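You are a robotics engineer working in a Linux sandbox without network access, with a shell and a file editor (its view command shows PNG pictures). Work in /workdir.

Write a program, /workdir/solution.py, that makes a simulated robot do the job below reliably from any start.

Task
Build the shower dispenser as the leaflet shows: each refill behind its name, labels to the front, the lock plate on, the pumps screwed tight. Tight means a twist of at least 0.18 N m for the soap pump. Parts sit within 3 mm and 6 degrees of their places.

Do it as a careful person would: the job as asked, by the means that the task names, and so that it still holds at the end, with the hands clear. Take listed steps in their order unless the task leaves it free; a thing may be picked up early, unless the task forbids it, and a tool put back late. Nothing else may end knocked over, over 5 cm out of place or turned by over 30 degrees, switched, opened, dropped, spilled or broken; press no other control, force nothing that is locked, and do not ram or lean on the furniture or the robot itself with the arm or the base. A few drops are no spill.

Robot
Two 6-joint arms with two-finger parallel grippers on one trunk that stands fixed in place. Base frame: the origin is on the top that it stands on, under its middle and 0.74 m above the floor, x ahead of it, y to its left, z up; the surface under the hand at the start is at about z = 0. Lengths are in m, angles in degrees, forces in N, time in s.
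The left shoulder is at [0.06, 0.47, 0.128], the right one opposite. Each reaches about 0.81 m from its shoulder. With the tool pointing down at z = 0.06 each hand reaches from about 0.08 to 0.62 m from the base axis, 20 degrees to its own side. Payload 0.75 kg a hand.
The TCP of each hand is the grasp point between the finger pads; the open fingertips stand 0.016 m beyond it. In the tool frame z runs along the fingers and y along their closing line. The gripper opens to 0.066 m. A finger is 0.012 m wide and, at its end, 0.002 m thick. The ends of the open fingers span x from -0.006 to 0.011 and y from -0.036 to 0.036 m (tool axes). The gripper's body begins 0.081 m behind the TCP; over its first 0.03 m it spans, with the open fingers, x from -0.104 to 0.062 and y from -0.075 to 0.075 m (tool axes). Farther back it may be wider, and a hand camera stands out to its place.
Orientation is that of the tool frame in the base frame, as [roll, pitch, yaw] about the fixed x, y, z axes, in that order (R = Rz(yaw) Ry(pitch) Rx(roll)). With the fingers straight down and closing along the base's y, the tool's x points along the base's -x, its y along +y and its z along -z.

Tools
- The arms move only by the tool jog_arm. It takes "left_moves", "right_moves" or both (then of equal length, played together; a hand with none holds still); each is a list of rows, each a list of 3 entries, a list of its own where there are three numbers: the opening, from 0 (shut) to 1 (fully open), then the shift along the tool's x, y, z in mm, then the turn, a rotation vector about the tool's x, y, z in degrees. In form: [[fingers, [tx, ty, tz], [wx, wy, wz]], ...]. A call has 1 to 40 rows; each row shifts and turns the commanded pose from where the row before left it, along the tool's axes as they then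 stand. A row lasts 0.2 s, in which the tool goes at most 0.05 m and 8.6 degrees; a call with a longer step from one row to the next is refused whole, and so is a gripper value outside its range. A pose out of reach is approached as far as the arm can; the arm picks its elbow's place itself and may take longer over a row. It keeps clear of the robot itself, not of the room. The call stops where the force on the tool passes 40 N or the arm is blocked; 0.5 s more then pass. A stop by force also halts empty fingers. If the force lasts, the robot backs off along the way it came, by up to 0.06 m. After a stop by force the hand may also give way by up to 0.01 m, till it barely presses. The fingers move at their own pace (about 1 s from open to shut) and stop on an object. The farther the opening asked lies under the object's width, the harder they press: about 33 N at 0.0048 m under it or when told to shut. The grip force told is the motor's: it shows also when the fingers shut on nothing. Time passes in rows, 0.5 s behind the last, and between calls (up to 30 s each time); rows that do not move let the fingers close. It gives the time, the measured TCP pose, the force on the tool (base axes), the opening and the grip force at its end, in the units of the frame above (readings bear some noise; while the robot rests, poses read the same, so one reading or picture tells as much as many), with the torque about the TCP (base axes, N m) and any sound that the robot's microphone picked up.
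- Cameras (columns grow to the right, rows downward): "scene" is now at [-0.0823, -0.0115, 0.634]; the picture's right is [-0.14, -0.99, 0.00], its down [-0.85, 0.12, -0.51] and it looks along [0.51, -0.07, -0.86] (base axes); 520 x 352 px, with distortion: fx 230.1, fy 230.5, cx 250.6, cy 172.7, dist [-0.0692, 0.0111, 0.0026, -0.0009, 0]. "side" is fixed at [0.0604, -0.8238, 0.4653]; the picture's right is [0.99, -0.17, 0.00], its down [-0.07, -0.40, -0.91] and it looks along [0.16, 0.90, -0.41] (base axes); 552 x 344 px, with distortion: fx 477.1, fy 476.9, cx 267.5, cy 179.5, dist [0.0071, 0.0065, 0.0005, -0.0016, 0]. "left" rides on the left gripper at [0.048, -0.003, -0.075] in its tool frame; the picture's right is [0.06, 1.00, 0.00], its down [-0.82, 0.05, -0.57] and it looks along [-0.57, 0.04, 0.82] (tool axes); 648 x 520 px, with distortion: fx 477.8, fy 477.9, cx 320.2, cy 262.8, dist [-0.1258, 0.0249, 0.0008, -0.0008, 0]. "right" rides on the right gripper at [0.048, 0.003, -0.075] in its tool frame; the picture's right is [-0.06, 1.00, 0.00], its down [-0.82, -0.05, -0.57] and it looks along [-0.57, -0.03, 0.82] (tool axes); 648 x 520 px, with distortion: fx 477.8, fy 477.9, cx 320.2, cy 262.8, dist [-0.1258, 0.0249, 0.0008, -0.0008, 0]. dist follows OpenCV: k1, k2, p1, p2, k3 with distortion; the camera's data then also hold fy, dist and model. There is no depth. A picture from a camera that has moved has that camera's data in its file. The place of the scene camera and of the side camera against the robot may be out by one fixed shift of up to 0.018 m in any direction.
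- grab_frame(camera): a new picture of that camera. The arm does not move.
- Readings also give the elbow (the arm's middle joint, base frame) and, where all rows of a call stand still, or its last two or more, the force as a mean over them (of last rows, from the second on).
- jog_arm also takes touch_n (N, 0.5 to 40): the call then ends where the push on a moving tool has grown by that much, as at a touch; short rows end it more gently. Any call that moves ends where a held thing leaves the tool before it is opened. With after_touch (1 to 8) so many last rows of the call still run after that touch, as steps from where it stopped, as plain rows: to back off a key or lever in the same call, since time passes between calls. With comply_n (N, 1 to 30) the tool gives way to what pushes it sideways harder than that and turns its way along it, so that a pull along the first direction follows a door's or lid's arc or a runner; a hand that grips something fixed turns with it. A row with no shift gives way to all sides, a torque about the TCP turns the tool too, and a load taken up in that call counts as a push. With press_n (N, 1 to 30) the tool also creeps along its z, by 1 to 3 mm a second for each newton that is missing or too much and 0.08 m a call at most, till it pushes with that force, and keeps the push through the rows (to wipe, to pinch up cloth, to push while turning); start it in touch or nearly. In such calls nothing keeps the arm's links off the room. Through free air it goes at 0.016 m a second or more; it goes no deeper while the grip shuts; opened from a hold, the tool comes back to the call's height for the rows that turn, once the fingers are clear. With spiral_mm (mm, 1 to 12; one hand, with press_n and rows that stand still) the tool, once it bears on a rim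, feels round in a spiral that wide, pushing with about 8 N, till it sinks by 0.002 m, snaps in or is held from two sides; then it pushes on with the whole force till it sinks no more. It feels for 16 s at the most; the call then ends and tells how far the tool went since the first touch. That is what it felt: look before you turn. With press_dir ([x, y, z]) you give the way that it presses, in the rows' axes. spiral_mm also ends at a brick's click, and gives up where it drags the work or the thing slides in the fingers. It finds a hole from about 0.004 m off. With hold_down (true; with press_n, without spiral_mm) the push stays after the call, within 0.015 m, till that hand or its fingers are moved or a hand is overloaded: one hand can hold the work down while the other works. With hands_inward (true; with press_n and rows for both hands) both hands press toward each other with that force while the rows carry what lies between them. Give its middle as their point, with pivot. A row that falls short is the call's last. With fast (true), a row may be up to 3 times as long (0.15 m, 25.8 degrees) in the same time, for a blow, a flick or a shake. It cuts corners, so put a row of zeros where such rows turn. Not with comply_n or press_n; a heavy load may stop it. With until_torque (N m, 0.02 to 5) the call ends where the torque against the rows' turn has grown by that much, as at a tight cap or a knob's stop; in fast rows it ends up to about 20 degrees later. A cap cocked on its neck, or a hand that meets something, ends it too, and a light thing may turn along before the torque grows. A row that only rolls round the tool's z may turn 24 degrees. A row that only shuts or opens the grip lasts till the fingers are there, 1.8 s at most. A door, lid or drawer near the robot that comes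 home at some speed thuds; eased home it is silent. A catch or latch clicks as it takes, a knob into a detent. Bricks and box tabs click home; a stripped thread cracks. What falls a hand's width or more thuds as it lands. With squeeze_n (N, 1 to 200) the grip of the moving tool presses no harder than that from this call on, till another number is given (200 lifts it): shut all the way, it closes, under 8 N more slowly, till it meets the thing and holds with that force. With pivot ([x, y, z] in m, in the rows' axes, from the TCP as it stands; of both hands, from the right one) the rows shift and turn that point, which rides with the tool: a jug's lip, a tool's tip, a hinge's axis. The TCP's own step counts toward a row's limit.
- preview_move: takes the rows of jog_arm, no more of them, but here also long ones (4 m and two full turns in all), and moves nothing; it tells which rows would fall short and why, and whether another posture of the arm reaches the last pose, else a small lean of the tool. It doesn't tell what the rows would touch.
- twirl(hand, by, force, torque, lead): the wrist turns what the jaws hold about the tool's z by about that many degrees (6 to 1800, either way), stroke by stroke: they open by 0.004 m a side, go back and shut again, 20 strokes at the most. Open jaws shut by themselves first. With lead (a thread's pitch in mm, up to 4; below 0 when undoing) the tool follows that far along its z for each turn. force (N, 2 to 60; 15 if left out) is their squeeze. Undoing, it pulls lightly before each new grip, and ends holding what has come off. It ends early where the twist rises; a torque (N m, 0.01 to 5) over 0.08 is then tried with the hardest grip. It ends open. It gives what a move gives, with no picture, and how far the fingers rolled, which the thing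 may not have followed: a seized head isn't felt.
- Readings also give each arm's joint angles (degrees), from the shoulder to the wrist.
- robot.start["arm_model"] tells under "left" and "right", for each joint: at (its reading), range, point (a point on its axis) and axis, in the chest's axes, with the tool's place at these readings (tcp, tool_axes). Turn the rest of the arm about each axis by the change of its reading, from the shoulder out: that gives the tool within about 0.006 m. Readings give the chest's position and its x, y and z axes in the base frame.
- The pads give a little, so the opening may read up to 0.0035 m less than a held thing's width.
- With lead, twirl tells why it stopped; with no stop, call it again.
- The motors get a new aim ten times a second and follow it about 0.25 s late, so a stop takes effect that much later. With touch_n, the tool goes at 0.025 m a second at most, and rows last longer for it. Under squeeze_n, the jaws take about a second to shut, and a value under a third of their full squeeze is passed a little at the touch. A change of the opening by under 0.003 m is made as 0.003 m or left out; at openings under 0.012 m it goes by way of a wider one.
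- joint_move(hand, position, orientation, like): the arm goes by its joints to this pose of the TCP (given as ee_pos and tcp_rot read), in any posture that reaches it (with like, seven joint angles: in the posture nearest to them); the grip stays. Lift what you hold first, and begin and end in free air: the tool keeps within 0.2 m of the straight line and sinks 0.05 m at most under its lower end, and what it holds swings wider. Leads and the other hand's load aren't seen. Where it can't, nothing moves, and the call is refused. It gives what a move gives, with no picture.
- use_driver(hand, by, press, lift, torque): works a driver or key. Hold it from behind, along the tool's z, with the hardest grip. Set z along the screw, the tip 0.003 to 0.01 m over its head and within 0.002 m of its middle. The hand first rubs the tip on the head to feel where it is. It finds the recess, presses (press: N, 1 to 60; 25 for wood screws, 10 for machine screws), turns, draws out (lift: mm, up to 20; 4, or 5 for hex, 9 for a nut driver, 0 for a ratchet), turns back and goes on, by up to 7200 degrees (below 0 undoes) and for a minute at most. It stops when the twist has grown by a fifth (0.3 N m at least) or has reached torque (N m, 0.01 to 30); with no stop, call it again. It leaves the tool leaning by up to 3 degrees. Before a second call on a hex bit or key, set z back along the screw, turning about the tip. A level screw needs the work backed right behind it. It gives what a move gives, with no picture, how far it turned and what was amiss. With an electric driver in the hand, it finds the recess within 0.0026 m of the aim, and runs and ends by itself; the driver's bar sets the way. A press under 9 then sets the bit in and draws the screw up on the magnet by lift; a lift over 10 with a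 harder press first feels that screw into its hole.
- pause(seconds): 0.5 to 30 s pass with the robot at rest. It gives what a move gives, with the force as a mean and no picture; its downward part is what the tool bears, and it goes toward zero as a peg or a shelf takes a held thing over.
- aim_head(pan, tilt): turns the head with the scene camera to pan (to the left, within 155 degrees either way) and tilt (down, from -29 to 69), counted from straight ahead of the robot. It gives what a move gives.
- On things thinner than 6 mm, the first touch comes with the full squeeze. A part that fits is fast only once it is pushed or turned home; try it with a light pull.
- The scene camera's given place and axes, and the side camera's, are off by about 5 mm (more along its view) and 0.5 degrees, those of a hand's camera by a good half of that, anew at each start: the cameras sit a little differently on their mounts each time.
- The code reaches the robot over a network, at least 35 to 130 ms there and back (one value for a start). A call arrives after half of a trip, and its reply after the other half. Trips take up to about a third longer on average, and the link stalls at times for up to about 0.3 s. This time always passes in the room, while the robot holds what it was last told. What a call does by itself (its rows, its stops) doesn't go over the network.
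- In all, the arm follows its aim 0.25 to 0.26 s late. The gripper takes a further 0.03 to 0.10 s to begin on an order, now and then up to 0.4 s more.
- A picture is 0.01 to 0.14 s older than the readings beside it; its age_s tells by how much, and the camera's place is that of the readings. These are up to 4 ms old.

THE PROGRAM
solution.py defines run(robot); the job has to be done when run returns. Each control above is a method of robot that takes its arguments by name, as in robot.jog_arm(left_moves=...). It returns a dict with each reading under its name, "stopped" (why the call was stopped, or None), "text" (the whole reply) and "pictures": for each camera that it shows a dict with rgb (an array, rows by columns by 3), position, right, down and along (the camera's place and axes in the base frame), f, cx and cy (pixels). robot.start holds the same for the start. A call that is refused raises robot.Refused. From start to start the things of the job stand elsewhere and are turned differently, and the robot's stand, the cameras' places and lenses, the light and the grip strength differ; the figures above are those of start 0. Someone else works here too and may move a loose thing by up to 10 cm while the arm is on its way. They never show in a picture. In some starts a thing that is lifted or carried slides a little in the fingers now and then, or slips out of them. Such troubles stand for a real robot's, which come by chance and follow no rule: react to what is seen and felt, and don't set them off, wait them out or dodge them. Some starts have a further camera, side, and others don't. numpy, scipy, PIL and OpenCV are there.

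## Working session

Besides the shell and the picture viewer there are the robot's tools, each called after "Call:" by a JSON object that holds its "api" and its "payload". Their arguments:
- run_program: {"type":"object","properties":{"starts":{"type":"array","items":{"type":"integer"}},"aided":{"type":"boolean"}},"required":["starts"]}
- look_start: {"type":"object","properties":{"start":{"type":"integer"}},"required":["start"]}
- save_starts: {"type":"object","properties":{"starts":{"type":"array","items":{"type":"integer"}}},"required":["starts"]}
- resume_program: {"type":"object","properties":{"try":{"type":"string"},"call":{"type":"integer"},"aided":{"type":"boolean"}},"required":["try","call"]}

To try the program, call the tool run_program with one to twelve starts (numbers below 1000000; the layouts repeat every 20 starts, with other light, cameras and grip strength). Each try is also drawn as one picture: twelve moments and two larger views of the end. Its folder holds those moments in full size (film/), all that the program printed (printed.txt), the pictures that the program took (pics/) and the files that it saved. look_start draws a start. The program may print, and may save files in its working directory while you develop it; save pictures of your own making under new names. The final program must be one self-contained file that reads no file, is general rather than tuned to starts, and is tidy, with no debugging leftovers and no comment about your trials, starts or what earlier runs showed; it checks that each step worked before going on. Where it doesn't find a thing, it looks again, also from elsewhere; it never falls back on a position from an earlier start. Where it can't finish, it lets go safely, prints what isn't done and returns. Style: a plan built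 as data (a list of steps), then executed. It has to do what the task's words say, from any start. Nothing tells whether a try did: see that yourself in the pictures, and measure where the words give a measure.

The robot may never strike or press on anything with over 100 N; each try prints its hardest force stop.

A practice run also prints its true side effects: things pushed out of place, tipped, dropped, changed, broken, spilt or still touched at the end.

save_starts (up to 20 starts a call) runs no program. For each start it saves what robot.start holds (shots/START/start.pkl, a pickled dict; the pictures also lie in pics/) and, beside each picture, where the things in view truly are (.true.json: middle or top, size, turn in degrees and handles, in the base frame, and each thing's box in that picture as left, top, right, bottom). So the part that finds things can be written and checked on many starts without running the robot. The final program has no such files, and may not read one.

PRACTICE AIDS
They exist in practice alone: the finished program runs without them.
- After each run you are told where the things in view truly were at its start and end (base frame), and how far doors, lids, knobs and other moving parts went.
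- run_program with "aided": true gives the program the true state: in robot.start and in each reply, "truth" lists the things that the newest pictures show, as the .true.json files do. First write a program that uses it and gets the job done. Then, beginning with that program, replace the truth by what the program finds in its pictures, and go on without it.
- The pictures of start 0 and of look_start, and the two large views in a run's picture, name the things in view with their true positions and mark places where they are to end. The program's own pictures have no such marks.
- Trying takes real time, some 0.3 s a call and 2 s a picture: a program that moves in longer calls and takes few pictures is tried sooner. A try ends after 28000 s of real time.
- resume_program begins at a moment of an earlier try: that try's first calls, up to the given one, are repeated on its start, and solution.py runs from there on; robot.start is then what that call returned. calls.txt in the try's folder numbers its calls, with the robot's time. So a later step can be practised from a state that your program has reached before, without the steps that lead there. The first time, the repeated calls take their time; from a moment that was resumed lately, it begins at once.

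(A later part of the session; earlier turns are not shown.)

```bash
cd /workdir && sed -n 1230,1700p solution.py
```

```text
def route(arm, start, goal, opening, carried=None, height=0):
    """Legs of joint angles that lead from start to goal, at least that high and clear of everything, or None."""
    if joint_room(arm, [goal], JOINT_STOPS) < 0:
        return None
    ends, routes = clearance(arm, [start, goal], opening, carried), []
    for (swing, stretch), rise in itertools.product(DETOURS, (None, 0, 0.04, 0.08, 0.12, 0.17)):
        stops = [start, goal]
        if rise is not None:
            level = max(start[2, 3], goal[2, 3], height) + rise
            stops[1:1] = [overhead(arm.side, start, level, 0, stretch), overhead(arm.side, goal, level, swing, stretch)]
        elif swing or stretch or min(start[2, 3], goal[2, 3]) < height:
            continue
        for turns in (0, 1, -1):
            legs = [sweep(arm.side, a, b, turns * (i == len(stops) // 2 - 1))
                    for i, (a, b) in enumerate(itertools.pairwise(stops))]
            angles = np.array([arm.joints.angles_for(T) for T in sum(legs, [start])])
            if room_in_joints(angles) > -20 * DEG and abs(np.diff(angles, axis=0)).max() < 30 * DEG:
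                break
        else:
            continue
        angles = np.clip(angles[1:], *JOINT_STOPS.T)
        legs = np.split(angles, np.cumsum([len(leg) for leg in legs[:-1]], dtype=int))
        poses = [arm.joints.pose_at(q) for q in angles]
        gaps = clearance(arm, poses, opening, carried)
        eased = [np.linalg.norm([T[:3, 3] - end[:3, 3] for T in poses], axis=1) * 0.2 + gap - 0.002
                 for end, gap in zip((start, goal), ends)]
        margin = np.where(gaps < np.minimum(*eased), gaps, np.inf).min()
        if margin >= ROOMY:
            return legs
        if margin > min(0.004, min(ends) - 0.002):
            routes.append((sum(shortfall(gap, ROOMY) ** 2 for gap in gaps), legs))
    return next((legs for _, legs in cheapest(routes)), None)


def grasp_at(point, azimuth, tilt, pad=PAD):
    """The tool's pose that has the pads on a point, turned about z and tilted about the closing line."""
    return pose(point) @ turned(Z * azimuth * DEG) @ DOWN @ turned(Y * tilt * DEG) @ pose(-pad)


def clears_spout(grasp):
    fingers = np.vstack([finger_balls(WIDTH["pump"] + more) for more in (0, SPARE / 2, SPARE)])
    return (SPOUT.distance(apply(grasp, fingers[:, :3])) - fingers[:, 3]).min() > 0.005


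def width_at(thing, grasp):
    """How wide a thing is where it is gripped; a plate's bridge lies between two of its holes."""
    height = grasp[2, :3] @ PAD + grasp[2, 3]
    part = {"bottle": height > 0.1 and "neck", "plate": abs(grasp[0, 1]) > 0.7 and "bridge",
            "pump": height < 0.072 and "tube"}[thing.kind]
    return WIDTH[part or thing.kind]


@functools.cache
def grasps(kind):
    """The tool's possible poses in a thing's frame, each after its cost; some tilts hide a pump's tube."""
    choices = [(cost + 0.5 * (kind == "pump" and tilt < -20), grasp_at((x, 0, z), azimuth, tilt, pad))
               for cost, (x, z), pad, azimuths, most in GRIPS[kind]
               for azimuth in azimuths for tilt in range(-most, most + 1, 10)
               if cost < AWKWARD or kind == "plate" or abs(tilt) > 30]
    return [(cost, grasp) for cost, grasp in choices if kind != "pump" or clears_spout(grasp)]


def shortfall(value, ample):
    return max(1 - value / ample, 0) ** 2


def holds(choices, thing, T, depth):
    """Those choices (cost, arm, grasp, ...) by which a thing at the pose T can be taken or set down."""
    for cost, arm, grasp, *more in choices:
        P, opening = T @ grasp, width_at(thing, grasp) + SPARE
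        lean, lowest_tip = angle_between(P[:3, 2], -Z), P[2] @ FINGERTIP - abs(P[2, 1]) * opening / 2
        if lean < 65 * DEG and lowest_tip > -0.003 and joint_room(arm, [P]) > 2 * DEG:
            poses = [P, raised(P, depth + HOVER), backed(arm, P, 0.025), backed(arm, P)]
            room = joint_room(arm, poses)
            gap = clearance(arm, poses, opening, ignore=(thing,)).min() if room > 2 * DEG else -1
            if gap > -0.004:
                cost += 1.5 * sum(np.less(apart(P, goal), (0.02, 25 * DEG)).all() for goal in arm.unreached)
                yield cost + lean ** 2 + shortfall(room, 20 * DEG) + shortfall(gap, 0.008), arm, grasp, *more


def plan_move(arms, thing, places, stops=()):
    """The cost, arm, grasp and place of the best move to one of the places; None if there is none.

    With stops, the move leads to one of them from which a second move gets to one of the places;
    only such a first move may use an awkward grasp.
    """
    choices = [(cost + 0.2 * arm.parked, arm, grasp) for arm in arms for cost, grasp in grasps(thing.kind)]
    handy = [choice for choice in choices if choice[0] < AWKWARD]
    holder = next((arm for arm in arms if thing.parent is arm.tool), None)
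    taken = ([(0, holder, inv(thing.local))] if holder
             else cheapest(holds(choices if stops else handy, thing, thing.pose(), thing.place.depth)))

    def moves_to(goals, among, count=None):
        found = ((cost + place.cost, *how, place) for place in goals
                 for cost, *how in holds(among, thing, place.pose(), place.depth))
        return cheapest(itertools.islice(found, count))

    def passable(arm, grasp, place, source=None):
        start = source.hover() if source else raised(thing.pose(), 0 if holder else thing.place.depth + HOVER)
        return route(arm, start @ grasp, place.hover() @ grasp, width_at(thing, grasp), (thing, inv(grasp)))

    @functools.cache
    def leads_on(stop):
        return stop not in onward or any(passable(*move[1:]) for move in onward[stop][:3])

    moves, onward = [] if stops else moves_to(places, taken), {}
    if stops and taken:
        given = cheapest(move for choice in handy for move in moves_to(places, [choice], 1))
        for stop in stops[:400]:
            if places:
                onward[stop] = moves_to([stop], given, 6)
            for then in onward.get(stop, [(0,)])[:1]:
                moves += [(move[0] + then[0], *move[1:]) for move in moves_to([stop], taken, 8)[:2]]
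            if len(moves) >= 30:
                break
    first, again = itertools.tee(move for move in cheapest(moves, 25) if passable(*move[1:]))
    return next((move for move in first if leads_on(move[3])), None) or next(again, None)


def upright_at(pump):
    """The frame that stands upright under a pump's collar and is turned as the pump is."""
    return pose(apply(pump.pose(), COLLAR * Z) - COLLAR * Z) @ turned(Z * heading(pump.pose()))


def plan_stroke(arms, pump, wanted, slip=0):
    """The arm, the grasp and the degrees of the best clockwise stroke; the fingers may slip by so much."""
    T, count, strokes = upright_at(pump), int(360 / STROKE_STEP), []
    for arm, tilt in itertools.product(arms, range(-40, 41, 10)):
        ring = [grasp_at(COLLAR * Z, -i * STROKE_STEP, tilt) for i in range(count)]
        rooms = np.array([joint_room(arm, [T @ grasp, backed(arm, T @ grasp)]) for grasp in ring])
        fine, gaps = rooms > 3 * DEG, np.zeros(count)
        if not fine.any():
            continue
        poses = [P for grasp in itertools.compress(ring, fine) for P in (T @ grasp, backed(arm, T @ grasp, 0.025))]
        gaps[fine] = clearance(arm, poses, WIDTH["pump"] + SPARE, ignore=(pump,)).reshape(-1, 2).min(1)
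        fine &= gaps > 0.002
        clear = np.array([clears_spout(grasp) for grasp in ring])
        for first in np.flatnonzero(fine):
            if np.roll(clear, -first)[:int(slip / STROKE_STEP) + 1].all():
                steps = min(np.roll(fine, -first).argmin(), int(np.ceil(wanted / STROKE_STEP)) + 1)
                turn = min((steps - 1) * STROKE_STEP, wanted)
                strain = (shortfall(np.roll(rooms, -first)[:steps].min(), 15 * DEG)
                          + shortfall(np.roll(gaps, -first)[:steps].min(), 0.008))
                aside = abs(np.cos(first * STROKE_STEP * DEG + slip * DEG / 2))
                strokes.append((1.5 * abs(tilt) + 30 * (arm.parked + strain + aside) - turn, arm, ring[first], turn))
    return next((stroke[1:] for stroke in cheapest(strokes) if stroke[3] >= min(wanted, 30)), None)


def vantages(arm, point, facing, rng, distances=(0.19, 0.28)):
    """Poses of the tool, after their costs, whose camera looks at a point, from the side it faces if given."""
    for _ in range(500):
        lean = rot(X * rng.normal(0, 15 * DEG)) @ rot(Y * rng.uniform(-45 * DEG, 20 * DEG))
        R = rot(Z * rng.uniform(-np.pi, np.pi)) @ DOWN[:3, :3] @ lean
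        sight = R @ rot(-Y * rng.uniform(17, 28 if facing is None else 40) * DEG) @ Z
        if facing is None or dot(sight, facing) < -0.5:
            T = pose(point - rng.uniform(*distances) * sight - R @ arm.camera.local[:3, 3], R)
            angles = arm.joints.angles_for(T)
            if room_in_joints(angles) > 6 * DEG:
                way = abs(angles - arm.joints.angles).max() / np.pi + arm.parked
                yield way + (angle_between(R[:, 2], -Z) / (60 * DEG)) ** 2 + rng.uniform(0, 0.5), arm, T


# ---------------------------------------------------------------- moving an arm

FULL_OPENING = 0.066
MOST_ROWS, ROW = 40, (42, 7.8)
SLACK = DEG * np.array([0.25, 0.5, 0.38, 0.17, 0.12, 0.27])
LEAST_TURN = DEG * np.array([0.04, 0.08, 0.08, 0.15, 0.12, 0.2])
PARKED = {side: pose((0.33, 0.39 * k, 0.28)) @ turned(Z * -15 * k * DEG) @ DOWN
          for side, k in (("left", 1), ("right", -1))}


class Trouble(Exception):
    """What keeps a step from going on."""


def tool_reading(reply, side):
    roll, pitch, yaw = DEG * np.array(reply[side + "_tcp_rot"])
    return pose(reply[side + "_ee_pos"], rot(Z * yaw) @ rot(Y * pitch) @ rot(X * roll))


class Arm:
    """Moves one arm to true poses, allowing for the sag and the friction of its joints."""

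    def __init__(self, robot, world, side):
        self.robot, self.world, self.side = robot, world, side
        self.mount = inv(tool_reading(robot.start, side)) @ picture_pose(robot.start["pictures"][side])
        self.joints = Joints(world, side)
        self.tool = Frame(world, self.joints, np.eye(4), PLAY)
        self.camera = Frame(world, self.tool, self.mount, spread(3.5, 3.5, 3.5, 0.3, 0.3, 0.3))
        self.grip, self.sag, self.parked, self.other = 1.0, np.zeros(6), False, None
        self.width, self.doubts, self.unreached = 0, 0, []
        self.note(robot.start)
        self.restart()

    def note(self, reply):
        self.reply = reply
        self.opening = reply[self.side + "_opening"]
        self.joints.angles = inverse(self.side, tool_reading(reply, self.side))
        self.tool.seat(self.joints, np.eye(4), PLAY)

    def restart(self):
        """After a stop, the robot aims at where it stands."""
        self.aim, self.sense = self.joints.angles.copy(), np.zeros(6)

    def pose(self):
        return self.tool.pose()

    def view(self):
        picture = self.robot.grab_frame(camera=self.side)["pictures"][self.side]
        self.joints.angles = inverse(self.side, picture_pose(picture) @ inv(self.mount))
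        self.tool.seat(self.joints, np.eye(4), PLAY)
        return View(picture, self.camera)

    def load(self):
        return next((thing for thing in self.world.things() if thing.parent is self.tool), None)

    def gripping(self):
        """Whether the fingers press, and stand as far apart as the thing that they were shut on is wide."""
        pressing = self.reply[self.side + "_finger_force"] > 5
        return pressing and abs(self.opening - self.width) < min(0.005, 0.75 * self.width)

    def carried(self):
        return self.load() and (self.load(), self.load().local)

    def balls(self):
        return arm_balls(self.side, [self.pose()], self.opening)[0]

    def wrench(self):
        return [np.array(self.reply[self.side + key]) for key in ("_ft_force", "_ft_torque")]

    def steps(self, aims):
        """The tool's shift (mm) and turn (degrees) from each of these joint angles to the next."""
        poses = [forward(self.side, q) for q in aims]
        return np.array([log(inv(a) @ b).reshape(2, 3) / [[MM], [DEG]] for a, b in itertools.pairwise(poses)])

    def jog(self, aims, **options):
        """Aims at these joint angles in turn; only a stop on the torque asked for is no trouble."""
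        way = [self.aim]
        for aim in aims:
            splits = (np.linspace(way[-1], aim, count) for count in itertools.count(2))
            way += list(next(split for split in splits if (np.linalg.norm(self.steps(split), axis=2) < ROW).all())[1:])
        for first in range(0, len(way) - 1, MOST_ROWS):
            part = way[first:first + MOST_ROWS + 1]
            rows = [[self.grip, *step] for step in self.steps(part).round(6).tolist()]
            try:
                self.note(self.robot.jog_arm(**{self.side + "_moves": rows}, **options))
            except self.robot.Refused as refusal:
                raise Trouble(refusal) from None
            self.aim, load = part[-1], self.load()
            stop = self.reply["stopped"] or ("out of reach" in self.reply["text"] and "the arm fell short")
            if stop:
                self.restart()
            if load and self.grip == 0 and not self.gripping():
                load.lose()
                raise Trouble(f"the {load.name} slipped out of the fingers")
            if stop and "torque" not in stop:
                raise Trouble(stop)
            if stop:
                break

    def aims_for(self, waypoints):
        """The joint angles to aim at so as to pass through these readings."""
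        last, aims = self.joints.angles, [self.aim]
        for q in waypoints:
            moving = abs(q - last) > LEAST_TURN
            self.sense = np.where(moving, np.sign(q - last), self.sense)
            last = np.where(moving, q, last)
            aims.append(np.where(moving, q + self.sag + self.sense * SLACK, aims[-1]))
        return aims[1:]

    def follow(self, waypoints, free=True, **options):
        """Goes through joint readings. In free air it learns the sag from where it ends."""
        ways, aims = abs(np.array(waypoints) - self.joints.angles), self.aims_for(waypoints)
        self.jog(aims + aims[-1:], **options)
        if free:
            gain = (ways > LEAST_TURN).any(0) * (0.9 if ways[-1].max() > 10 * DEG else 0.6)
            self.sag += gain * (self.aim - self.joints.angles - self.sense * SLACK - self.sag)

    def go(self, poses, **options):
        self.follow([self.joints.angles_for(T) for T in poses], **options)

    def straight(self, goal, step=0.012, **options):
        start = self.joints.pose()
        way = log(inv(start) @ goal)
        count = int(max(np.linalg.norm(way[:3]) / step, np.linalg.norm(way[3:]) / (5 * DEG))) + 1
        self.go([start @ exp(way * (i + 1) / count) for i in range(count)], **options)

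    def miss(self, goal, point):
        """How far a point of the tool is from where it would be at the goal."""
        return apply(goal, point) - apply(self.joints.pose(), point)

    def settle(self, goal, point=PAD, tolerance=1.2 * MM, tries=6):
        """Brings a point of the tool to its place; the wrist is left alone while it is nearly right."""
        for _ in range(tries):
            q = self.joints.angles_for(goal)
            calm = (abs(q - self.joints.angles) < 0.6 * DEG) & (np.arange(6) > 2)
            if calm[3:].all() and np.linalg.norm(self.miss(goal, point) * (1, 1, 0.5)) < tolerance:
                break
            q[calm] = self.joints.angles[calm]
            T, axes, points = chain(self.side, q + self.joints.offsets)
            lever = np.cross(axes, apply(T, point) - points)[:3].T
            error = apply(inv(self.joints.footing()) @ goal, point) - apply(T, point)
            q[:3] += np.linalg.solve(lever.T @ lever + 1e-4 * np.eye(3), lever.T @ error)
            self.follow([q])

        grip = float(np.clip(opening / FULL_OPENING, 0, 1))
        if grip != self.grip:
            self.grip = grip
            self.jog([self.aim] * 2)

    def open_wide(self):
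        self.set_grip(FULL_OPENING)

    def way_to(self, goal, height=0):
        return route(self, self.pose(), goal, self.opening, self.carried(), height)

    def travel(self, goal, height=0):
        """Goes to a pose round all that is in the way, once the other arm has made room."""
        legs = self.way_to(goal, height)
        if legs is None:
            raise Trouble("no clear way was found")
        if goal is not PARKED[self.side]:
            self.other.park()
        self.parked = goal is PARKED[self.side]
        for leg in legs:
            if abs(leg - self.joints.angles).max() > DEG or leg is legs[-1]:
                self.follow(leg)

    def park(self):
        if not self.parked:
            self.travel(PARKED[self.side], height=0.24)


# ---------------------------------------------------------------- looking

HEAD_AIMS = ((0, 62), (30, 60), (-30, 60))
OVERVIEWS = ((0.28, 0.25), (0.14, 0.14), (0.36, 0.06), (0.36, -0.06), (0.14, -0.14), (0.28, -0.3))
PLAIN, SURE, MATCHED, MISSING = 0.75, 0.62, 0.47, 0.35
IN_GRIP = {"bottle": spread(2, 0.4, 2, 0.4, 2.5, 0.35), "plate": spread(2, 0.4, 2, 2.5, 2.5, 1),
           "pump": spread(2, 0.5, 2, 2.5, 2.5, 2.5)}


def play_of(thing):
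    """How far a thing may have shifted unseen."""
    if thing.held():
        return 3 * IN_GRIP[thing.kind]
    if thing.kind == "pump":
        return spread(3, 3, 4, 4, 4, 30)
    if thing.world.pinned(thing):
        return spread(0.7, 0.7, 0.3, 0.3, 0.3, 1.5)
    if thing.parent:
        return spread(0.7, 0.7, 4, 1.5, 1.5, 1.5)
    return spread(5, 5, 0, 0, 0, 4) if thing.kind in ("holder", "stand") else spread(5, 5, 3, 3, 3, 5)


class Eyes:
    """Finds the things, keeps their poses true and reads their labels."""

    def __init__(self, robot, room, arms):
        self.robot, self.room, self.arms = robot, room, arms
        self.head = Frame(room, None, np.eye(4), PLAY)
        self.rng = np.random.default_rng(0)
        self.signs = {0: {}, np.pi: {}}
        self.begin_anew()

    def refit(self, view, thing, fit):
        """A clearly better fit, if the thing, what it stands in or the camera may have shifted; else the old one."""
        before = self.room.covariance.copy()
        thing.loosen(play_of(thing))
        if thing.parent and not thing.held():
            thing.root().loosen(play_of(thing.root()))
        (view.camera.parent or view.camera).loosen(4 * PLAY)
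        wide = self.room.fit(view, thing, guesses=thing.slides() if thing.held() else ())
        least = max(fit["score"] + (0.04 if thing.held() else 0.1), MATCHED)
        if wide and wide["score"] > least and wide["count"] > 0.8 * fit["count"]:
            return wide
        self.room.covariance = before
        return fit

    def fit_in_turn(self, view, things, doubted):
        fits = {}
        for thing in things:
            fit = self.room.fit(view, thing)
            astray = fit and not thing.parent and fit["score"] < MATCHED and view.share(thing.shape, fit) > 0.6
            if astray or (fit and thing in doubted):
                fit = self.refit(view, thing, fit)
            if fit:
                fits[thing] = fit
                if fit["score"] > MATCHED:
                    self.room.learn(thing, view.camera, fit)
        return fits

    def track(self, view, doubted=()):
        """Corrects the poses by a picture, and gives the score of each thing that should show in it.

        While the camera's place is vague, a thing may be taken for its neighbour; so each is tried first.
        """
        room = self.room
        sizes = {thing: len(view.outline(thing.shape, room.relation(thing, view.camera)[0],
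                                         room.screens(view, thing))["points"])
                 for thing in room.parts if thing.place and thing is not room.leaflet}
        things = sorted((thing for thing in sizes if sizes[thing] >= 30), key=sizes.get, reverse=True)
        vague = things and np.trace(room.doubt(things[0], view.camera)[:3, :3]) > 0.015 ** 2
        before, outcomes = room.state(), []
        for first in range(len(things) if vague else 1):
            room.restore(before)
            fits = self.fit_in_turn(view, things[first:] + things[:first], doubted)
            outcomes.append((sum((MATCHED - fit["score"]) * fit["count"] for fit in fits.values()), fits, room.state()))
        _, fits, after = cheapest(outcomes)[0]
        room.restore(after)
        return {thing: fit["score"] for thing, fit in fits.items()}

    def read(self, view, thing):
        """Notes what shows of a bottle's label or of the holder's names."""
        T, others = self.room.relation(thing, view.camera)[0], self.room.screens(view, thing)
        if thing.kind == "holder":
            for turn, x in itertools.product(self.signs, POCKETS):
                light = view.patch(T @ pose(x * MM * X) @ turned(Z * turn), SIGN, others)
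                if light is not None:
                    self.signs[turn][x] = refill_of_hue(hue_of(light))
        if thing.kind == "bottle" and np.linalg.norm(T[:3, 3]) < 0.38:
            for face in range(4):
                light = view.patch(T @ turned(Z * face * np.pi / 2), LABEL, others)
                if light is not None:
                    white = refill_of_hue(hue_of(light)) == "conditioner"
                    ink = ink_in(light) if thing.name == "conditioner" else float(white)
                    self.room.ink[thing].setdefault(face, []).append(ink)

    def hand_view(self, arm):
        self.room.redraw_holder()
        view = arm.view()
        view.cover_fingers(arm.opening)
        view.cover_balls(arm.other.balls())
        return view

    def scene_view(self, aim=HEAD_AIMS[0]):
        self.room.redraw_holder()
        if aim != self.aim:
            self.robot.aim_head(pan=aim[0], tilt=aim[1])
        picture = self.robot.grab_frame(camera="scene")["pictures"]["scene"]
        if aim != self.aim:
            self.head.seat(None, picture_pose(picture), spread(11, 11, 12, 0.5, 0.5, 0.5))
        view = View(picture, self.head)
        for arm in self.arms:
            view.cover_balls(arm.balls())
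        if aim != self.aim:
            self.track(view)
        self.aim = aim
        return view

    def see_fingers(self, arm):
        """Finds where a hand's camera sits from the look of the open fingers."""
        fit = arm.view().fit(finger_shape(arm.opening), self.room.relation(arm.tool, arm.camera)[0],
                             self.room.doubt(arm.tool, arm.camera))
        if fit and fit["score"] > MATCHED:
            self.room.learn(arm.tool, arm.camera, fit)
            self.mounted.add(arm)

    def look(self, arm, *subjects):
        """Looks with a hand's camera, and makes sure that the subjects and loose bottles are where they should be."""
        view = self.hand_view(arm)
        scores = self.track(view, subjects)
        for thing in scores:
            if scores[thing] > MATCHED:
                self.read(view, thing)
        for thing in (*subjects, *(bottle for bottle in self.room.bottles if not bottle.parent)):
            if thing in scores and max(scores[other] for other in scores if other.rides_on(thing)) < MISSING:
                if thing.held():
                    arm.doubts += 1
```

```bash
cd /workdir && sed -n 1700,2030p solution.py
```

```text
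                    arm.doubts += 1
                    thing.loosen(8 * IN_GRIP[thing.kind])
                elif self.room.pinned(thing):
                    thing.root().loosen(play_of(thing.root()))
                else:
                    thing.lose()
                raise Trouble(f"the {thing.name} is not where it was")
        return scores

    def glance(self):
        """Makes sure by the head's camera that nothing on the table has been moved."""
        view, room, moved = self.scene_view(), self.room, []
        for thing in room.parts:
            if thing.place and thing.parent is None:
                fit = room.fit(view, thing, spread(3, 3, 1, 0.5, 0.5, 1))
                if fit and fit["score"] < SURE and view.share(thing.shape, fit) > 0.5:
                    merit, _, best = self.detect(view, thing)
                    better = merit > MATCHED and best["score"] > fit["score"] + 0.15
                    if better and apart(view.camera.pose() @ best["pose"], thing.pose())[0] < 0.01:
                        thing.loosen(play_of(thing))
                    elif better or fit["score"] < MISSING:
                        thing.lose()
                        moved.append(f"the {thing.name} has been moved")
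        if moved:
            raise Trouble(", ".join(moved))

    def go_and_see(self, arms, points, facing=None, **options):
        """Takes a hand to a vantage from which all the points show."""
        things = [(thing.shape, inv(thing.pose())) for thing in self.room.things()] if len(points) > 1 else []
        choices = [choice for arm in arms if not arm.load()
                   for choice in vantages(arm, np.mean(points, 0), facing, self.rng, **options)]
        for _, arm, T in cheapest(choices):
            eye = apply(T, arm.camera.local[:3, 3])
            if (not any(shape.hides(apply(back, points), apply(back, eye)).any() for shape, back in things)
                    and clearance(arm, [T], FULL_OPENING)[0] > 0.03 and arm.way_to(T)):
                arm.open_wide()
                arm.travel(T)
                return arm
        return None

    def inspect(self, arm, thing):
        """Looks at a thing from close by."""
        if not self.go_and_see([arm], [thing.middle()]):
            raise Trouble(f"the {thing.name} can't be looked at")
        if self.look(arm, thing).get(thing, 0) > MATCHED:
            self.close_looks[arm].append(thing)

    def inspect_field(self, thing, T, field):
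        """Looks at a field that faces -y in the frame T of a thing; False if there is no vantage."""
        T = thing.pose() @ T
        corners = [(x * field["half"][0], -field["out"] - 3, field["height"] + z * field["half"][1])
                   for x, z in itertools.product((-1.4, 0, 1.4), (-1.2, 1.2))]
        arm = self.go_and_see(self.arms, apply(T, MM * np.array(corners)), -T[:3, 1])
        if arm:
            self.look(arm, thing)
        return arm is not None

    def peek(self, arm, base):
        """Looks at the holder or the stand from a little aside, past the thing in the hand."""
        view, room = self.hand_view(arm), self.room

        def edges_seen(shift):
            T = pose(-shift) @ base.pose()
            return len(view.outline(base.shape, inv(view.camera.pose()) @ T, room.screens(view, base, T))["points"])

        shifts = self.rng.uniform((-0.08, -0.08, 0), (0.08, 0.08, 0.05), (40, 3))
        for shift in sorted(shifts, key=edges_seen, reverse=True):
            way = sweep(arm.side, arm.pose(), pose(shift) @ arm.pose())
            if joint_room(arm, way[-1:]) > 4 * DEG and clearance(arm, way, arm.opening, arm.carried()).min() > 0.011:
                arm.travel(way[-1])
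                self.look(arm, base)
                return

    def match(self, view, thing, place):
        """The merit of a place for a thing, the place and the fit there."""
        T = place.pose()
        shape = thing.shape if place.parent is self.room.holder else SOUGHT.get(thing.name, thing.shape)
        doubt = level_doubt(T, np.hypot(place.sigma, spread(5, 5, 6, 1.5, 1.5, 4)))
        fit = view.fit(shape, inv(view.camera.pose()) @ T, doubt, self.room.screens(view, thing, T))
        if not fit or (thing.kind == "bottle" and refill_of_hue(hue_of(view.inside(fit["edges"]))) != thing.name):
            return 0, place, fit
        return fit["score"] * min(view.share(shape, fit) / 0.7, 1) ** 0.5, place, fit

    def detect(self, view, thing, closely=False):
        """The best match for a thing at rest anywhere in the picture; closely, also askew on other things."""
        room, shape = self.room, SOUGHT.get(thing.name, thing.shape)
        others = [other for other in room.things() if other.kind != "wall" and not other.rides_on(thing)]
        seated = [self.match(view, thing, place) for place in room.sockets(thing)]
        matches = [(0, None, None)] + seated
        for attitudes, step, sigma in RESTS[thing.kind]:
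            if closely or max(match[0] for match in matches) < SURE:
                poses = view.without(others).scan(shape, attitudes, step)
                poses = (T for T in poses if thing is room.leaflet or room.gap(thing, T) > -0.012)
                for T in itertools.islice(poses, 12):
                    if thing.kind in ("holder", "stand") and dot(T[:3, 0], thing.pose()[:3, 0]) < 0:
                        T = T @ turned(Z * np.pi)
                    matches.append(self.match(view, thing, Place(None, T, sigma)))
        if closely and max(match[0] for match in matches) < PLAIN:
            tiles = thing.middle()[:2] + TILE * np.array(list(itertools.product((-0.5, 0.5), repeat=2)))
            poses = view.scan(shape, tumbled(thing, self.rng), 0.007, tiles, Ground(others))
            askew = [self.match(view, thing, Place(None, T, ASKEW, 0.05)) for T in itertools.islice(poses, 40)]
            matches += [(merit - 0.05, place, fit) for merit, place, fit in askew
                        if fit and room.gap(thing, view.camera.pose() @ fit["pose"]) > -0.025]
        best = max(matches, key=lambda match: match[0])
        alike = [match for match in seated if match[0] > MISSING and coaxial(match[2]["pose"], best[2]["pose"])]
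        return best[0], *max(alike or [best], key=lambda match: match[0])[1:]

    def find(self, view, thing, least, closely=False):
        merit, place, fit = self.detect(view, thing, closely)
        if merit > least:
            thing.put(place)
            if place.parent is None:
                thing.loosen(spread(30, 30, 0, 0, 0, 15))
            self.room.learn(thing, view.camera, fit)
            thing.loosen(place.sigma / 2)
            self.room.note_found(thing)
            self.read(view, thing)
        return merit > least

    def overview(self, arms, point):
        arm = self.go_and_see(arms, [point], distances=(0.28, 0.36))
        if arm:
            view = self.hand_view(arm)
            self.track(view)
            return view
        return None

    def search_round(self, thing):
        """Looks closely round the place where a stray thing was seen last, or seems to be."""
        place, T = thing.place, thing.pose()
        for least in (SURE, SURE, MATCHED + 0.05, MATCHED + 0.05):
            thing.lose()
            view = self.overview(self.arms, np.r_[thing.middle()[:2], 0.05])
            if view and self.find(view, thing, least, closely=True):
                return
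        if place:
            thing.put(Place(None, T, ASKEW, place.depth))

    def search(self, views, least):
        """Looks through one view after another till nothing is lost."""
        for view in filter(None, views):
            absent = set()
            for thing in self.lost():
                if thing.name not in absent and not self.find(view, thing, least):
                    absent.add(thing.name)
            if not self.lost():
                return

    def lost(self):
        return [thing for thing in self.room.parts if not thing.place and thing not in self.unfound]

    def locate(self):
        """Finds whatever isn't located: with the head, then with the hands' cameras."""
        if not self.lost():
            return
        for arm in self.arms:
            arm.park()
        self.search(map(self.scene_view, HEAD_AIMS), SURE)
        for thing in self.room.parts:
            if thing.strayed:
                self.search_round(thing)
            thing.strayed = False
        if self.lost():
            self.search((self.overview([self.arms[y < 0]], (x, y, 0.03)) for x, y in OVERVIEWS), MATCHED + 0.05)
        self.unfound.update(self.lost())

    def begin_anew(self):
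        """Forgets what it has made out of the cameras and the arms, and where things stand on the table."""
        for frame in self.room.frames:
            frame.reset()
        self.aim, self.unfound, self.mounted = None, set(), set()
        self.close_looks = {arm: [] for arm in self.arms}
# ---------------------------------------------------------------- handling

THREAD_TURN, THREAD_PITCH = 728, 0.003
RUN_IN, OVERRUN = 28, 18
START_PRESS = 0.004
MOST_PUSH = 15
TIGHT_TWIST, FIRM_TWIST = 0.18, 0.3
NUDGES = ((0, 0, 0), (0, 0, 0), (1.5, 0, 0), (-1.5, 0, 0), (0, 1.5, 0.5), (0, -1.5, -0.5))
VAGUE = {"bottle": 0.8 * MM, "plate": 0.8 * MM, "pump": 2 * MM}


@dataclass
class Thread:
    """How a pump is screwed onto its bottle."""
    set_at: float  # the spout's heading when it was set on
    turn: float = 0  # the degrees screwed since
    end: float = THREAD_TURN  # the degrees at which it is expected to stop
    drag: float = 0.2  # the twist that is read while it runs freely
    twist: float = 0  # the most twist beyond that in the last stroke
    tight: bool = False


class Hands:
    """Takes things, sets them into their places and screws the pumps on."""

    def __init__(self, room, arms, eyes):
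        self.room, self.arms, self.eyes = room, arms, eyes
        self.threads, self.seen_tight, self.misfits, self.relayed = {}, set(), [], False

    def close_on(self, arm, thing, goal, second_look):
        """Brings the open fingers round a thing, to the pose that goal gives, and shuts them."""
        arm.width = width_at(thing, inv(thing.pose()) @ goal())
        arm.set_grip(arm.width + SPARE)
        planned = goal()
        arm.travel(backed(arm, planned))
        self.eyes.look(arm, thing)
        if apart(planned, goal())[1] > 20 * DEG:
            raise Trouble(f"the {thing.name} is turned otherwise than it seemed")
        if second_look:
            self.eyes.glance()
            arm.straight(backed(arm, goal(), 0.025))
            arm.settle(backed(arm, goal(), 0.025), tries=2)
            self.eyes.look(arm, thing)
        else:
            arm.settle(backed(arm, goal()), tolerance=3 * MM, tries=2)
        arm.unreached.append(goal())
        arm.straight(goal())
        if np.linalg.norm(arm.miss(goal(), PAD)) > 0.013:
            raise Trouble(f"the way to the {thing.name} is blocked")
        arm.settle(goal())
        arm.unreached.pop()
        arm.set_grip(0)
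        if not arm.gripping():
            thing.lose()
            raise Trouble(f"the fingers didn't close on the {thing.name}")

    @staticmethod
    def jostle(place):
        """What has been pressed on may have slid a little."""
        if place.parent:
            place.parent.root().loosen(spread(1.5, 1.5, 0, 0, 0, 0.5))

    def let_go(self, arm, thing, place):
        arm.set_grip(arm.width + SPARE)
        thing.put(place)
        self.jostle(place)
        arm.straight(backed(arm, arm.pose()))
        self.eyes.look(arm, thing)

    def pick(self, arm, thing, grasp):
        self.close_on(arm, thing, lambda: thing.pose() @ grasp, second_look=True)
        self.room.note_rest()
        clear = thing.pose()[2, 3] + max(thing.place.depth + HOVER, 0.03)
        along_pads = log(inv(arm.pose()) @ thing.pose() @ grasp) * (1, 0, 1, 0, 1, 0)
        thing.put(Place(arm.tool, exp(along_pads) @ inv(grasp), IN_GRIP[thing.kind]))
        arm.doubts = 0
        arm.joints.loosen(np.full(6, 0.1 * DEG))
        for _ in range(3):
            if thing.pose()[2, 3] < clear - 0.008:
                arm.straight(raised(arm.pose(), clear - thing.pose()[2, 3]))
                self.eyes.look(arm, thing)

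    @staticmethod
    def lower(arm, thing, target, depth):
        """Lowers a held thing toward its target, steering it, till it sinks no more."""
        seat, foot = target @ inv(thing.local), thing.local[:3, 3]
        height, trim, stuck = -arm.miss(seat, foot)[2], np.zeros(3), 0
        while stuck < (1 if height < 0.003 or arm.wrench()[0][2] > MOST_PUSH else 4) and height > -0.006:
            free = height > depth + 0.006
            step = 0.004 if height > depth - 0.006 else 0.015 if 0.025 < height < depth - 0.015 else 0.008
            arm.straight(pose(trim) @ raised(seat, height - step - 0.002 * stuck), step=0.004, free=free)
            miss = arm.miss(seat, foot)
            if not free:
                trim = np.clip(trim + 0.6 * miss * (1, 1, 0), -0.004, 0.004)
            stuck = stuck + 1 if height + miss[2] < 0.001 else 0
            height = -miss[2]

    def set_down(self, arm, thing, place):
        """Sets a thing into its place; where the fingertips reach below it, it slides the last bit by itself."""
        subjects = [thing] + [place.parent] * (place.parent is not None)

        def hover():
            return place.hover() @ inv(thing.local)

        arm.travel(hover())
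        thing.loosen(IN_GRIP[thing.kind] / 3)
        self.eyes.look(arm, *subjects)
        self.eyes.glance()
        for tries, (x, y, turn) in enumerate(NUDGES):
            if joint_room(arm, [hover(), place.pose() @ inv(thing.local)], JOINT_STOPS) < 0:
                break
            if place.parent and (tries or self.room.vagueness(place, thing) > VAGUE[thing.kind]):
                self.eyes.peek(arm, place.parent.root())
                arm.travel(hover())
            arm.settle(hover(), thing.local[:3, 3])
            self.eyes.look(arm, *subjects)
            short = max(0.002 - (inv(thing.local) @ FINGERTIP)[2], 0) if place.parent else 0
            self.lower(arm, thing, place.pose() @ exp(spread(x, y, short / MM, 0, 0, turn)), place.depth - short)
            thing.loosen(IN_GRIP[thing.kind] / 3)
            self.eyes.look(arm, *subjects)
            if not place.parent or -0.006 < thing.pose()[2, 3] - place.pose()[2, 3] < max(0.005, short + 0.003):
                return self.let_go(arm, thing, place)
            arm.straight(hover())
            arm.settle(hover(), thing.local[:3, 3], tolerance=2 * MM, tries=2)
            self.jostle(place)
        self.misfits.append(thing)
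        raise Trouble(f"the {thing.name} doesn't go in")

    def best_move(self, thing, places):
        """The move that brings a thing to one of the places, or nearer to that."""
        stuck = self.misfits.count(thing) >= 2
        direct = None if stuck else plan_move(self.arms, thing, places)
        if direct and (direct[0] < 3 or thing.held() or self.relayed):
            return direct
        stops = self.room.stops(thing)
        relay = plan_move(self.arms, thing, places, stops)
        if relay and not (direct and direct[0] < relay[0] + 0.7):
            return relay
        return direct or plan_move(self.arms, thing, places + stops[:48], self.room.beds(thing))

    def bring(self, things, places):
        """Brings the handiest of the things to one of the places, or to a stop on the way."""
        for arm in self.arms:
            if arm.load():
                if arm.load() not in things or arm.doubts > 1:
                    return self.put_aside()
                things = [arm.load()]
        moves = [(*move, thing) for thing in things if thing.place and not self.room.pinned(thing)
                 for move in [self.best_move(thing, places)] if move]
        if not moves:
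            self.put_aside()
            for thing in things:
                if thing.place and not thing.parent:
                    thing.lose()
            raise Trouble("no grasp leads there")
        _, arm, grasp, place, thing = cheapest(moves)[0]
        if not arm.load():
            self.pick(arm, thing, grasp)
        self.set_down(arm, thing, place)
```

```bash
cd /workdir && sed -n 2030,2352p solution.py
```

```text
        self.set_down(arm, thing, place)
        self.misfits, self.relayed = [], place not in places

    def shed(self, arm, thing):
        """Lowers a thing as it hangs onto a free spot till it touches, and lets it go."""
        attitude = pose(R=thing.pose()[:3, :3]) @ pose(-thing.shape.centre())
        attitude = raised(attitude, -apply(attitude, thing.shape.corners())[..., 2].min())
        move = plan_move([arm], thing, [], self.room.spots(thing, attitude))
        if move is None:
            raise Trouble(f"the {thing.name} can't be set down")
        arm.travel(raised(move[3].pose(), 0.05) @ inv(thing.local))
        self.lower(arm, thing, move[3].pose(), 0.04)
        arm.open_wide()
        thing.lose()
        arm.straight(backed(arm, arm.pose()))

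    def put_aside(self):
        """Sets down whatever is held, upright if that can be done."""
        for arm in self.arms:
            thing = arm.load()
            sure = thing and arm.doubts < 2 and self.misfits.count(thing) < 3
            move = sure and plan_move([arm], thing, [], self.room.stops(thing))
            if move:
                self.set_down(arm, thing, move[3])
            elif thing:
                self.shed(arm, thing)

    def screwed(self, bottle):
        """The degrees by which the pump on a bottle has been turned since it was set on."""
        spout = heading(self.room.pump_on(bottle).local)
        thread = self.threads.setdefault(bottle, Thread(spout))
        return thread.turn + wrap(thread.set_at - spout - thread.turn * DEG) / DEG

    @staticmethod
    def twist(arm):
        """The torque against a clockwise turn about the pads."""
        force, torque = arm.wrench()
        return (torque - np.cross(arm.pose()[:3, :3] @ PAD, force))[2]

    @staticmethod
    def helix(start, turn, step):
        """The degrees and the tool's pose at each step of a clockwise stroke."""
        return [(angle, raised(about(apply(start, PAD), -Z * angle * DEG) @ start, -THREAD_PITCH * angle / 360))
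                for angle in np.linspace(0, turn, int(turn / step) + 2)[1:]]

    def tighten(self, arm, thread, turn, least):
        """Turns in small steps, past the least degrees only till the twist is firm or has been up for a while.

        Gives whether it is firm at the end.
        """
        angles, poses = zip(*self.helix(arm.joints.pose(), turn, 2.5))
        twists = []
        for angle, aim in zip(angles, arm.aims_for(map(arm.joints.angles_for, poses))):
            arm.jog([aim] * 2)
            twists.append(self.twist(arm))
            drag = min(np.percentile(twists, 25), thread.drag)
            firm = twists[-1] - drag > FIRM_TWIST
            if angle > least and (firm or max(twists[:-4], default=0) - drag > TIGHT_TWIST):
                break
        thread.drag, thread.twist = drag, max(twists) - drag
        return firm

    def screw(self, bottle):
        """One stroke on a bottle's pump: a long one, or near the thread's end a slow one that tightens.

        A loose pump is pressed down first, so that its thread takes at once.
        The pump is tight if it stops where its end was expected, under a firm twist or as the fingers slip on it.
        """
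        pump, before = self.room.pump_on(bottle), self.screwed(bottle)
        thread, left = self.threads[bottle], self.threads[bottle].end - before
        last = left < RUN_IN + 15
        ahead = max(left, 0) if left > -8 else 70
        wanted = ahead + OVERRUN if last else left - RUN_IN
        stroke = plan_stroke(self.arms, pump, wanted, OVERRUN + 10 if last else 0)
        if stroke is None:
            raise Trouble("the pump can't be reached")
        arm, grasp, turn = stroke
        self.seen_tight.clear()
        self.close_on(arm, pump, lambda: upright_at(pump) @ grasp, second_look=False)
        start, firm, thread.twist = arm.joints.pose(), False, 0
        if last:
            firm = self.tighten(arm, thread, turn, max(left - 5, 12))
        else:
            if before < 30:
                start = raised(start, min(arm.miss(upright_at(pump) @ grasp, PAD)[2], 0) - START_PRESS)
                arm.straight(start, free=False)
            arm.go([T for _, T in self.helix(start, turn, STROKE_STEP)], free=False, until_torque=0.3)
        rolled = (15 - heading(arm.joints.pose() @ inv(start)) / DEG) % 360 - 15
        followed = np.clip(ahead, rolled - OVERRUN, rolled) if last else rolled
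        thread.turn = before + followed
        sunk = min(thread.turn, THREAD_TURN) / 360 * THREAD_PITCH
        local = pose((LOOSE_PUMP - sunk) * Z) @ turned(Z * (heading(pump.local) - followed * DEG))
        self.let_go(arm, pump, Place(bottle, local, spread(1, 1, 2, 1.5, 1.5, 10), pump.place.depth))
        after = self.screwed(bottle)
        thread.tight = abs(after - thread.end) < 6 and (firm or (thread.twist > TIGHT_TWIST and abs(left) < 4))
        stalled = firm or after - before < min(20, turn / 2)
        thread.end = after if stalled else max(thread.end, THREAD_TURN)

    def review(self, bottle):
        """Looks whether the spout of a tight pump still points as it did."""
        pump, thread = self.room.pump_on(bottle), self.threads[bottle]
        arm = self.eyes.go_and_see(self.arms, [apply(pump.pose(), SPOUT.centre())])
        if arm is None:
            raise Trouble("the pump can't be looked at")
        pump.loosen(spread(0, 0, 0, 0, 0, 60))
        self.eyes.look(arm, pump)
        if self.room.doubt(pump, bottle)[5, 5] < (3 * DEG) ** 2:
            thread.tight = abs(self.screwed(bottle) - thread.end) < 6
            if thread.tight:
                self.seen_tight.add(bottle)

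    def recover(self):
        """Gets both hands clear after a mishap, and looks what it has shifted."""
        for arm in self.arms:
            if not arm.parked:
                if arm.load():
                    with contextlib.suppress(Trouble):
                        arm.straight(overhead(arm.side, arm.pose(), arm.pose()[2, 3] + 0.03))
                if not arm.load():
                    if arm.grip == 0 and arm.opening > 0.004:
                        arm.set_grip(arm.opening + SPARE)
                    arm.straight(backed(arm, arm.pose(), 0.04))
                arm.park()
        self.eyes.glance()


# ---------------------------------------------------------------- the plan

MOST_ACTIONS, MOST_TROUBLES, MOST_ROUNDS = 36, 8, 3


@dataclass
class Step:
    """A step is taken again and again until its check holds."""
    name: str
    action: object
    check: object
    arguments: tuple = ()


class Job:
    """The actions and checks of which the plan is made."""

    def __init__(self, robot):
        self.room = Room()
        self.arms = [Arm(robot, self.room, side) for side in SHOULDER]
        self.arms[0].other, self.arms[1].other = reversed(self.arms)
        self.eyes = Eyes(robot, self.room, self.arms)
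        self.hands = Hands(self.room, self.arms, self.eyes)
        self.reviewed = set()

    def see_fingers(self, arm):
        arm.open_wide()
        self.eyes.see_fingers(arm)
        if not self.fingers_seen(arm):
            self.eyes.inspect(arm, self.room.holder)

    def fingers_seen(self, arm):
        return arm in self.eyes.mounted

    def look_over(self, arm, thing, _count):
        self.eyes.inspect(arm, thing)

    def looked_over(self, arm, thing, count):
        return self.eyes.close_looks[arm].count(thing) >= count

    def read_names(self):
        signs = self.eyes.signs
        unread = [(turn, x) for turn, names in signs.items() for x in (0, -PITCH, PITCH)
                  if x not in names and len(set(names.values())) == len(names)]
        if not unread:
            signs.update((turn, {}) for turn in list(signs))
        if not any(self.eyes.inspect_field(self.room.holder, pose(x * MM * X) @ turned(Z * turn), SIGN)
                   for turn, x in unread):
            raise Trouble("the names can't be read")

    def names_read(self):
        """A blank side reads alike all along; on the front, two names tell the third."""
        for turn, names in self.eyes.signs.items():
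            if self.room.front is None and len(set(names.values())) == len(names) >= 2:
                rest_x = [x for x in POCKETS if x not in names]
                self.room.front = turn
                self.room.pocket_of = dict.fromkeys(REFILLS, sum(rest_x)) | {name: x for x, name in names.items()}
        return self.room.front is not None

    def read_label(self, bottle):
        faces = [face for face in range(4) if face not in self.room.ink[bottle]]
        if not faces:
            self.room.ink[bottle].clear()
        elif not any(self.eyes.inspect_field(bottle, turned(Z * face * np.pi / 2), LABEL) for face in faces):
            self.hands.bring([bottle], self.room.stops(bottle)[8:40])

    def label_read(self, bottle):
        return bottle.place is not None and self.room.label_turn(bottle) is not None

    def fit_refill(self, bottle):
        if not self.label_read(bottle):
            return self.read_label(bottle)
        self.hands.bring([bottle], [self.room.own_pocket(bottle)])

    def refill_fitted(self, bottle):
        return self.label_read(bottle) and sits_in(bottle, self.room.own_pocket(bottle))

    def review_label(self, bottle):
        if not self.refill_fitted(bottle):
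            return self.fit_refill(bottle)
        face = round((self.room.front - heading(bottle.local)) / (np.pi / 2)) % 4
        if np.median(self.room.ink[bottle].get(face, [0])) < INKED:
            self.eyes.inspect_field(bottle, turned(Z * face * np.pi / 2), LABEL)
        self.reviewed.add(bottle)

    def label_reviewed(self, bottle):
        return bottle in self.reviewed and self.refill_fitted(bottle)

    def fit_plate(self):
        self.hands.bring([self.room.plate], [self.room.plate_seat(turn) for turn in (0, np.pi)])

    def plate_fitted(self):
        return any(sits_in(self.room.plate, self.room.plate_seat(turn)) for turn in (0, np.pi))

    def set_pump(self, bottle):
        """Sets a pump on, if possible so that its spout will point to the front when it is tight."""
        room = self.room
        loose = [pump for pump in room.pumps if pump.parent not in room.bottles]
        self.hands.threads.pop(bottle, None)
        self.hands.bring(loose, [room.neck(bottle, (THREAD_TURN + turn) * DEG, cost=5 * bool(turn))
                                 for turn in range(0, 360, 60)])

    def pump_set(self, bottle):
        return self.room.pump_on(bottle) is not None

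    def screw_pump(self, bottle):
        (self.hands.screw if self.pump_set(bottle) else self.set_pump)(bottle)

    def pump_tight(self, bottle):
        return self.pump_set(bottle) and bottle in self.hands.threads and self.hands.threads[bottle].tight

    def review_pumps(self):
        """The work on one pump may jolt another loose."""
        for bottle in self.room.bottles:
            if not self.pump_tight(bottle):
                return self.screw_pump(bottle)
        self.hands.review(next(bottle for bottle in self.room.bottles if bottle not in self.hands.seen_tight))

    def pumps_reviewed(self):
        return all(self.pump_tight(bottle) and bottle in self.hands.seen_tight for bottle in self.room.bottles)

    def park(self):
        self.hands.put_aside()
        for arm in self.arms:
            arm.park()

    def parked(self):
        return all(arm.parked and not arm.load() for arm in self.arms)

    def survey_plan(self):
        room, (left, right) = self.room, self.arms
        return [
            Step("see the right fingers", self.see_fingers, self.fingers_seen, (right,)),
            Step("see the left fingers", self.see_fingers, self.fingers_seen, (left,)),
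            Step("look over the pumps", self.look_over, self.looked_over, (right, room.stand, 2)),
            Step("look over the holder", self.look_over, self.looked_over, (right, room.holder, 2)),
            Step("look over the holder", self.look_over, self.looked_over, (left, room.holder, 2)),
            Step("read the names", self.read_names, self.names_read),
            *(Step(f"find the {bottle.name} label", self.read_label, self.label_read, (bottle,))
              for bottle in room.bottles),
        ]

    def assembly_plan(self):
        """The leaflet's steps; of like parts, the one that has to be reached over the others goes first."""
        room = self.room
        bottles = sorted(room.bottles, key=lambda bottle: room.pocket(room.pocket_of[bottle.name], 0).pose()[1, 3])
        steps = [Step(f"put the {bottle.name} behind its name", self.fit_refill, self.refill_fitted, (bottle,))
                 for bottle in bottles]
        steps += [Step(f"see the {bottle.name} label in front", self.review_label, self.label_reviewed, (bottle,))
                  for bottle in bottles]
        steps += [Step("put the lock plate on", self.fit_plate, self.plate_fitted)]
        for bottle in reversed(bottles):
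            steps += [Step(f"set a pump on the {bottle.name}", self.set_pump, self.pump_set, (bottle,)),
                      Step(f"screw the {bottle.name} pump tight", self.screw_pump, self.pump_tight, (bottle,))]
        return steps + [Step("see that the pumps have stayed tight", self.review_pumps, self.pumps_reviewed)]

    def take(self, step):
        """Takes a step till it is done; False if it can't be."""
        troubles = 0
        for _ in range(MOST_ACTIONS):
            try:
                self.eyes.locate()
                if step.check(*step.arguments):
                    return True
                step.action(*step.arguments)
            except Trouble as trouble:
                print(f"{step.name}: {trouble}")
                with contextlib.suppress(Trouble):
                    self.hands.recover()
                troubles += 1
                if troubles == MOST_TROUBLES:
                    break
        return step.check(*step.arguments)


def sits_in(thing, place):
    distance, angle = apart(thing.pose(), place.pose())
    return thing.parent is place.parent and distance < 4 * MM and angle < 5 * DEG


def run(robot):
    job = Job(robot)
    for _ in range(MOST_ROUNDS):
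        plan = job.survey_plan()
        if all(map(job.take, plan)):
            plan = job.assembly_plan()
            all(map(job.take, plan))
        finish = Step("clear the hands", job.park, job.parked)
        job.take(finish)
        undone = [step.name for step in plan + [finish] if not step.check(*step.arguments)]
        if not undone:
            break
        job.eyes.begin_anew()
    for bottle, thread in job.hands.threads.items():
        print(f"The {bottle.name} pump is screwed on by {thread.end:.0f} degrees, with {thread.twist:.2f} N m."
              if thread.tight else f"The {bottle.name} pump is loose.")
    print("Not done: " + "; ".join(undone) if undone else "The dispenser is built.")
```

```bash
cd /workdir && sed -n 360,462p solution.py
```

```text
def pump_shape(tint=ANY):
    shape = Shape(tint)
    shape.lathe([(15.3, 74.8), (15.3, 92.2), (12.9, 94.2)], 32, top=CREASE)
    shape.rod(0, 4.5, 94.2, 103.1, 0)
    shape.lathe([(8.9, 103.1), (10.4, 105.2), (10.4, 113.9), (8.9, 116)], 24)
    shape.box(*SPOUT_BOX, (3, 7, 2), OUTLINE, (1.7, 1.7, 1.7))
    shape.rod(0, 2.7, 0, 74.8, 14, trim=(2, 12), tint=-tint)
    shape.ring((0, 0, 0), 2.7, OUTLINE, 8, (-np.pi / 2, 0), tint=-tint)
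    return shape


def stand_shape():
    shape = Shape(CREAM)
    shape.box((-21.75, -84.8, 7), (21.75, 84.8, 74), (8, 24, 8), trim=3, underside=False, weight=0.5)
    shape.box((-45, -90, 0), (45, 90, 7), (18, 40, 0), OUTLINE, trim=8)
    return shape


def leaflet_shape():
    """The leaflet's board; the room behind it counts as solid."""
    shape = Shape(CREAM)
    shape.box((-210, 0, 0), (210, 3, 303), (40, 0, 30), OUTLINE, trim=5)
    shape.boxes[0][1][1] = 120 * MM
    return shape


def finger_shape(opening):
    """The outline of both fingers, in the tool's frame."""
    shape = Shape(DARK)
    for sign in (-1, 1):
        for a, b, out, count in (((8, -0.05, 15.85), (0.5, -0.13, 15.7), -Y, 8),
                                 ((8.8, 2.67, 13.8), (13.52, 13.21, -10), X, 16),
                                 ((-3.54, 0.43, 10), (-18.14, 4.53, -30), -Y, 16)):
            a, b, out = (v * (1, sign, 1) for v in (a + opening / MM / 2 * Y, b + opening / MM / 2 * Y, out))
            shape.line(a, b, unit(X - Z), out, MARK, count)
    return shape


FINGER_HULLS = MM * np.array([
    [(9, 0, 16), (8.4, 2, 16), (-1, 0, 16), (20, 27, -42), (-24, 6, -46), (-24, 45, -46)],
    [(19, 4, -33), (19, 60, -33), (-10, 4, -30), (-24, 6, -46), (-24, 60, -46), (10, 60, -50)]])


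def plain_shape(boxes=(), rods=()):
    shape = Shape(ANY)
    for low, high in boxes:
        shape.box(low, high)
    for x, radius, bottom, top in rods:
        shape.rod(x, radius, bottom, top, 0)
    return shape


ARM_BASE = plain_shape([((-190, -50, 0), (0, 50, 60))], [(0, 95, 0, 45), (0, 55, 45, 170)])
PLATE_REST = plain_shape([((-51, -34, -16), (-39, 34, -1)), ((39, -34, -16), (51, 34, -1)),
                          ((-39, -6, -16), (39, 6, -8))])
SPOUT = plain_shape([SPOUT_BOX])
FIXTURES = {
    "mast": ((0, 0, 0), plain_shape(rods=[(0, 50, 0, 110), (-25, 40, 110, 250), (-65, 42, 250, 400)])),
    "left base": (SHOULDER["left"] * (1, 1, 0), ARM_BASE),
    "right base": (SHOULDER["right"] * (1, 1, 0), ARM_BASE),
}
WALLS = {
    "left wall": ((0, 0.59, 0), plain_shape([((-500, 0, 0), (900, 300, 900))])),
    "right wall": ((0, -0.61, 0), plain_shape([((-500, -300, 0), (900, 0, 900))])),
    "back wall": ((0.63, 0, 0), plain_shape([((0, -900, 0), (300, 900, 900))])),
}


def balls_in_box(low, high, radius):
    """Balls (x, y, z, radius; m) that fill a box given in mm."""
    ticks = [np.linspace(a + radius, b - radius, int(np.ceil((b - a - 2 * radius) / (1.5 * radius))) + 1)
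             if b - a > 2 * radius else [(a + b) / 2] for a, b in zip(low, high)]
    return MM * np.array([(*point, radius) for point in itertools.product(*ticks)])


def one_finger():
    balls = []
    for z in (15, 10, 5, 0, -6, -13, -21, -30, -40, -52, -66):
        share = min((16 - z) / 58, 1)
        inner, outer = 6 * share, 2 + 27 * share
        radius = max((outer - inner) / 2, 1.5)
        balls.append(balls_in_box((-1 - 26 * share, inner, z), (9 + 11 * share, outer, z), radius))
    return np.vstack(balls)


def finger_balls(opening):
    balls = FINGER_BALLS + (0, opening / 2, 0, 0)
    return np.r_[balls, balls * (1, -1, 1, 1)]


FINGER_BALLS = one_finger()
HAND_BALLS = np.vstack([balls_in_box((-26, -77, -112), (18, 77, -76), 18),
                        balls_in_box((15, -14, -98), (62, 14, -70), 14),
                        balls_in_box((-36, -28, -225), (26, 28, -105), 29),
                        balls_in_box((-108, -24, -142), (-30, 24, -97), 20)]) + (0, 0, 0, 7 * MM)
CARRIED_BALLS = {
    "bottle": np.r_[balls_in_box((-24.5, -24.5, 0), (24.5, 24.5, 100), 10), [[0, 0, 0.11, 0.011]]],
    "plate": balls_in_box((-141, -22, -1), (141, 22, 7), 5),
    "pump": np.r_[balls_in_box((-3, -3, 0), (3, 3, 78), 3), balls_in_box((-15, -15, 75), (15, 15, 116), 10),
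                  balls_in_box((-4, -30, 108), (4, -9, 116), 4)],
}
```

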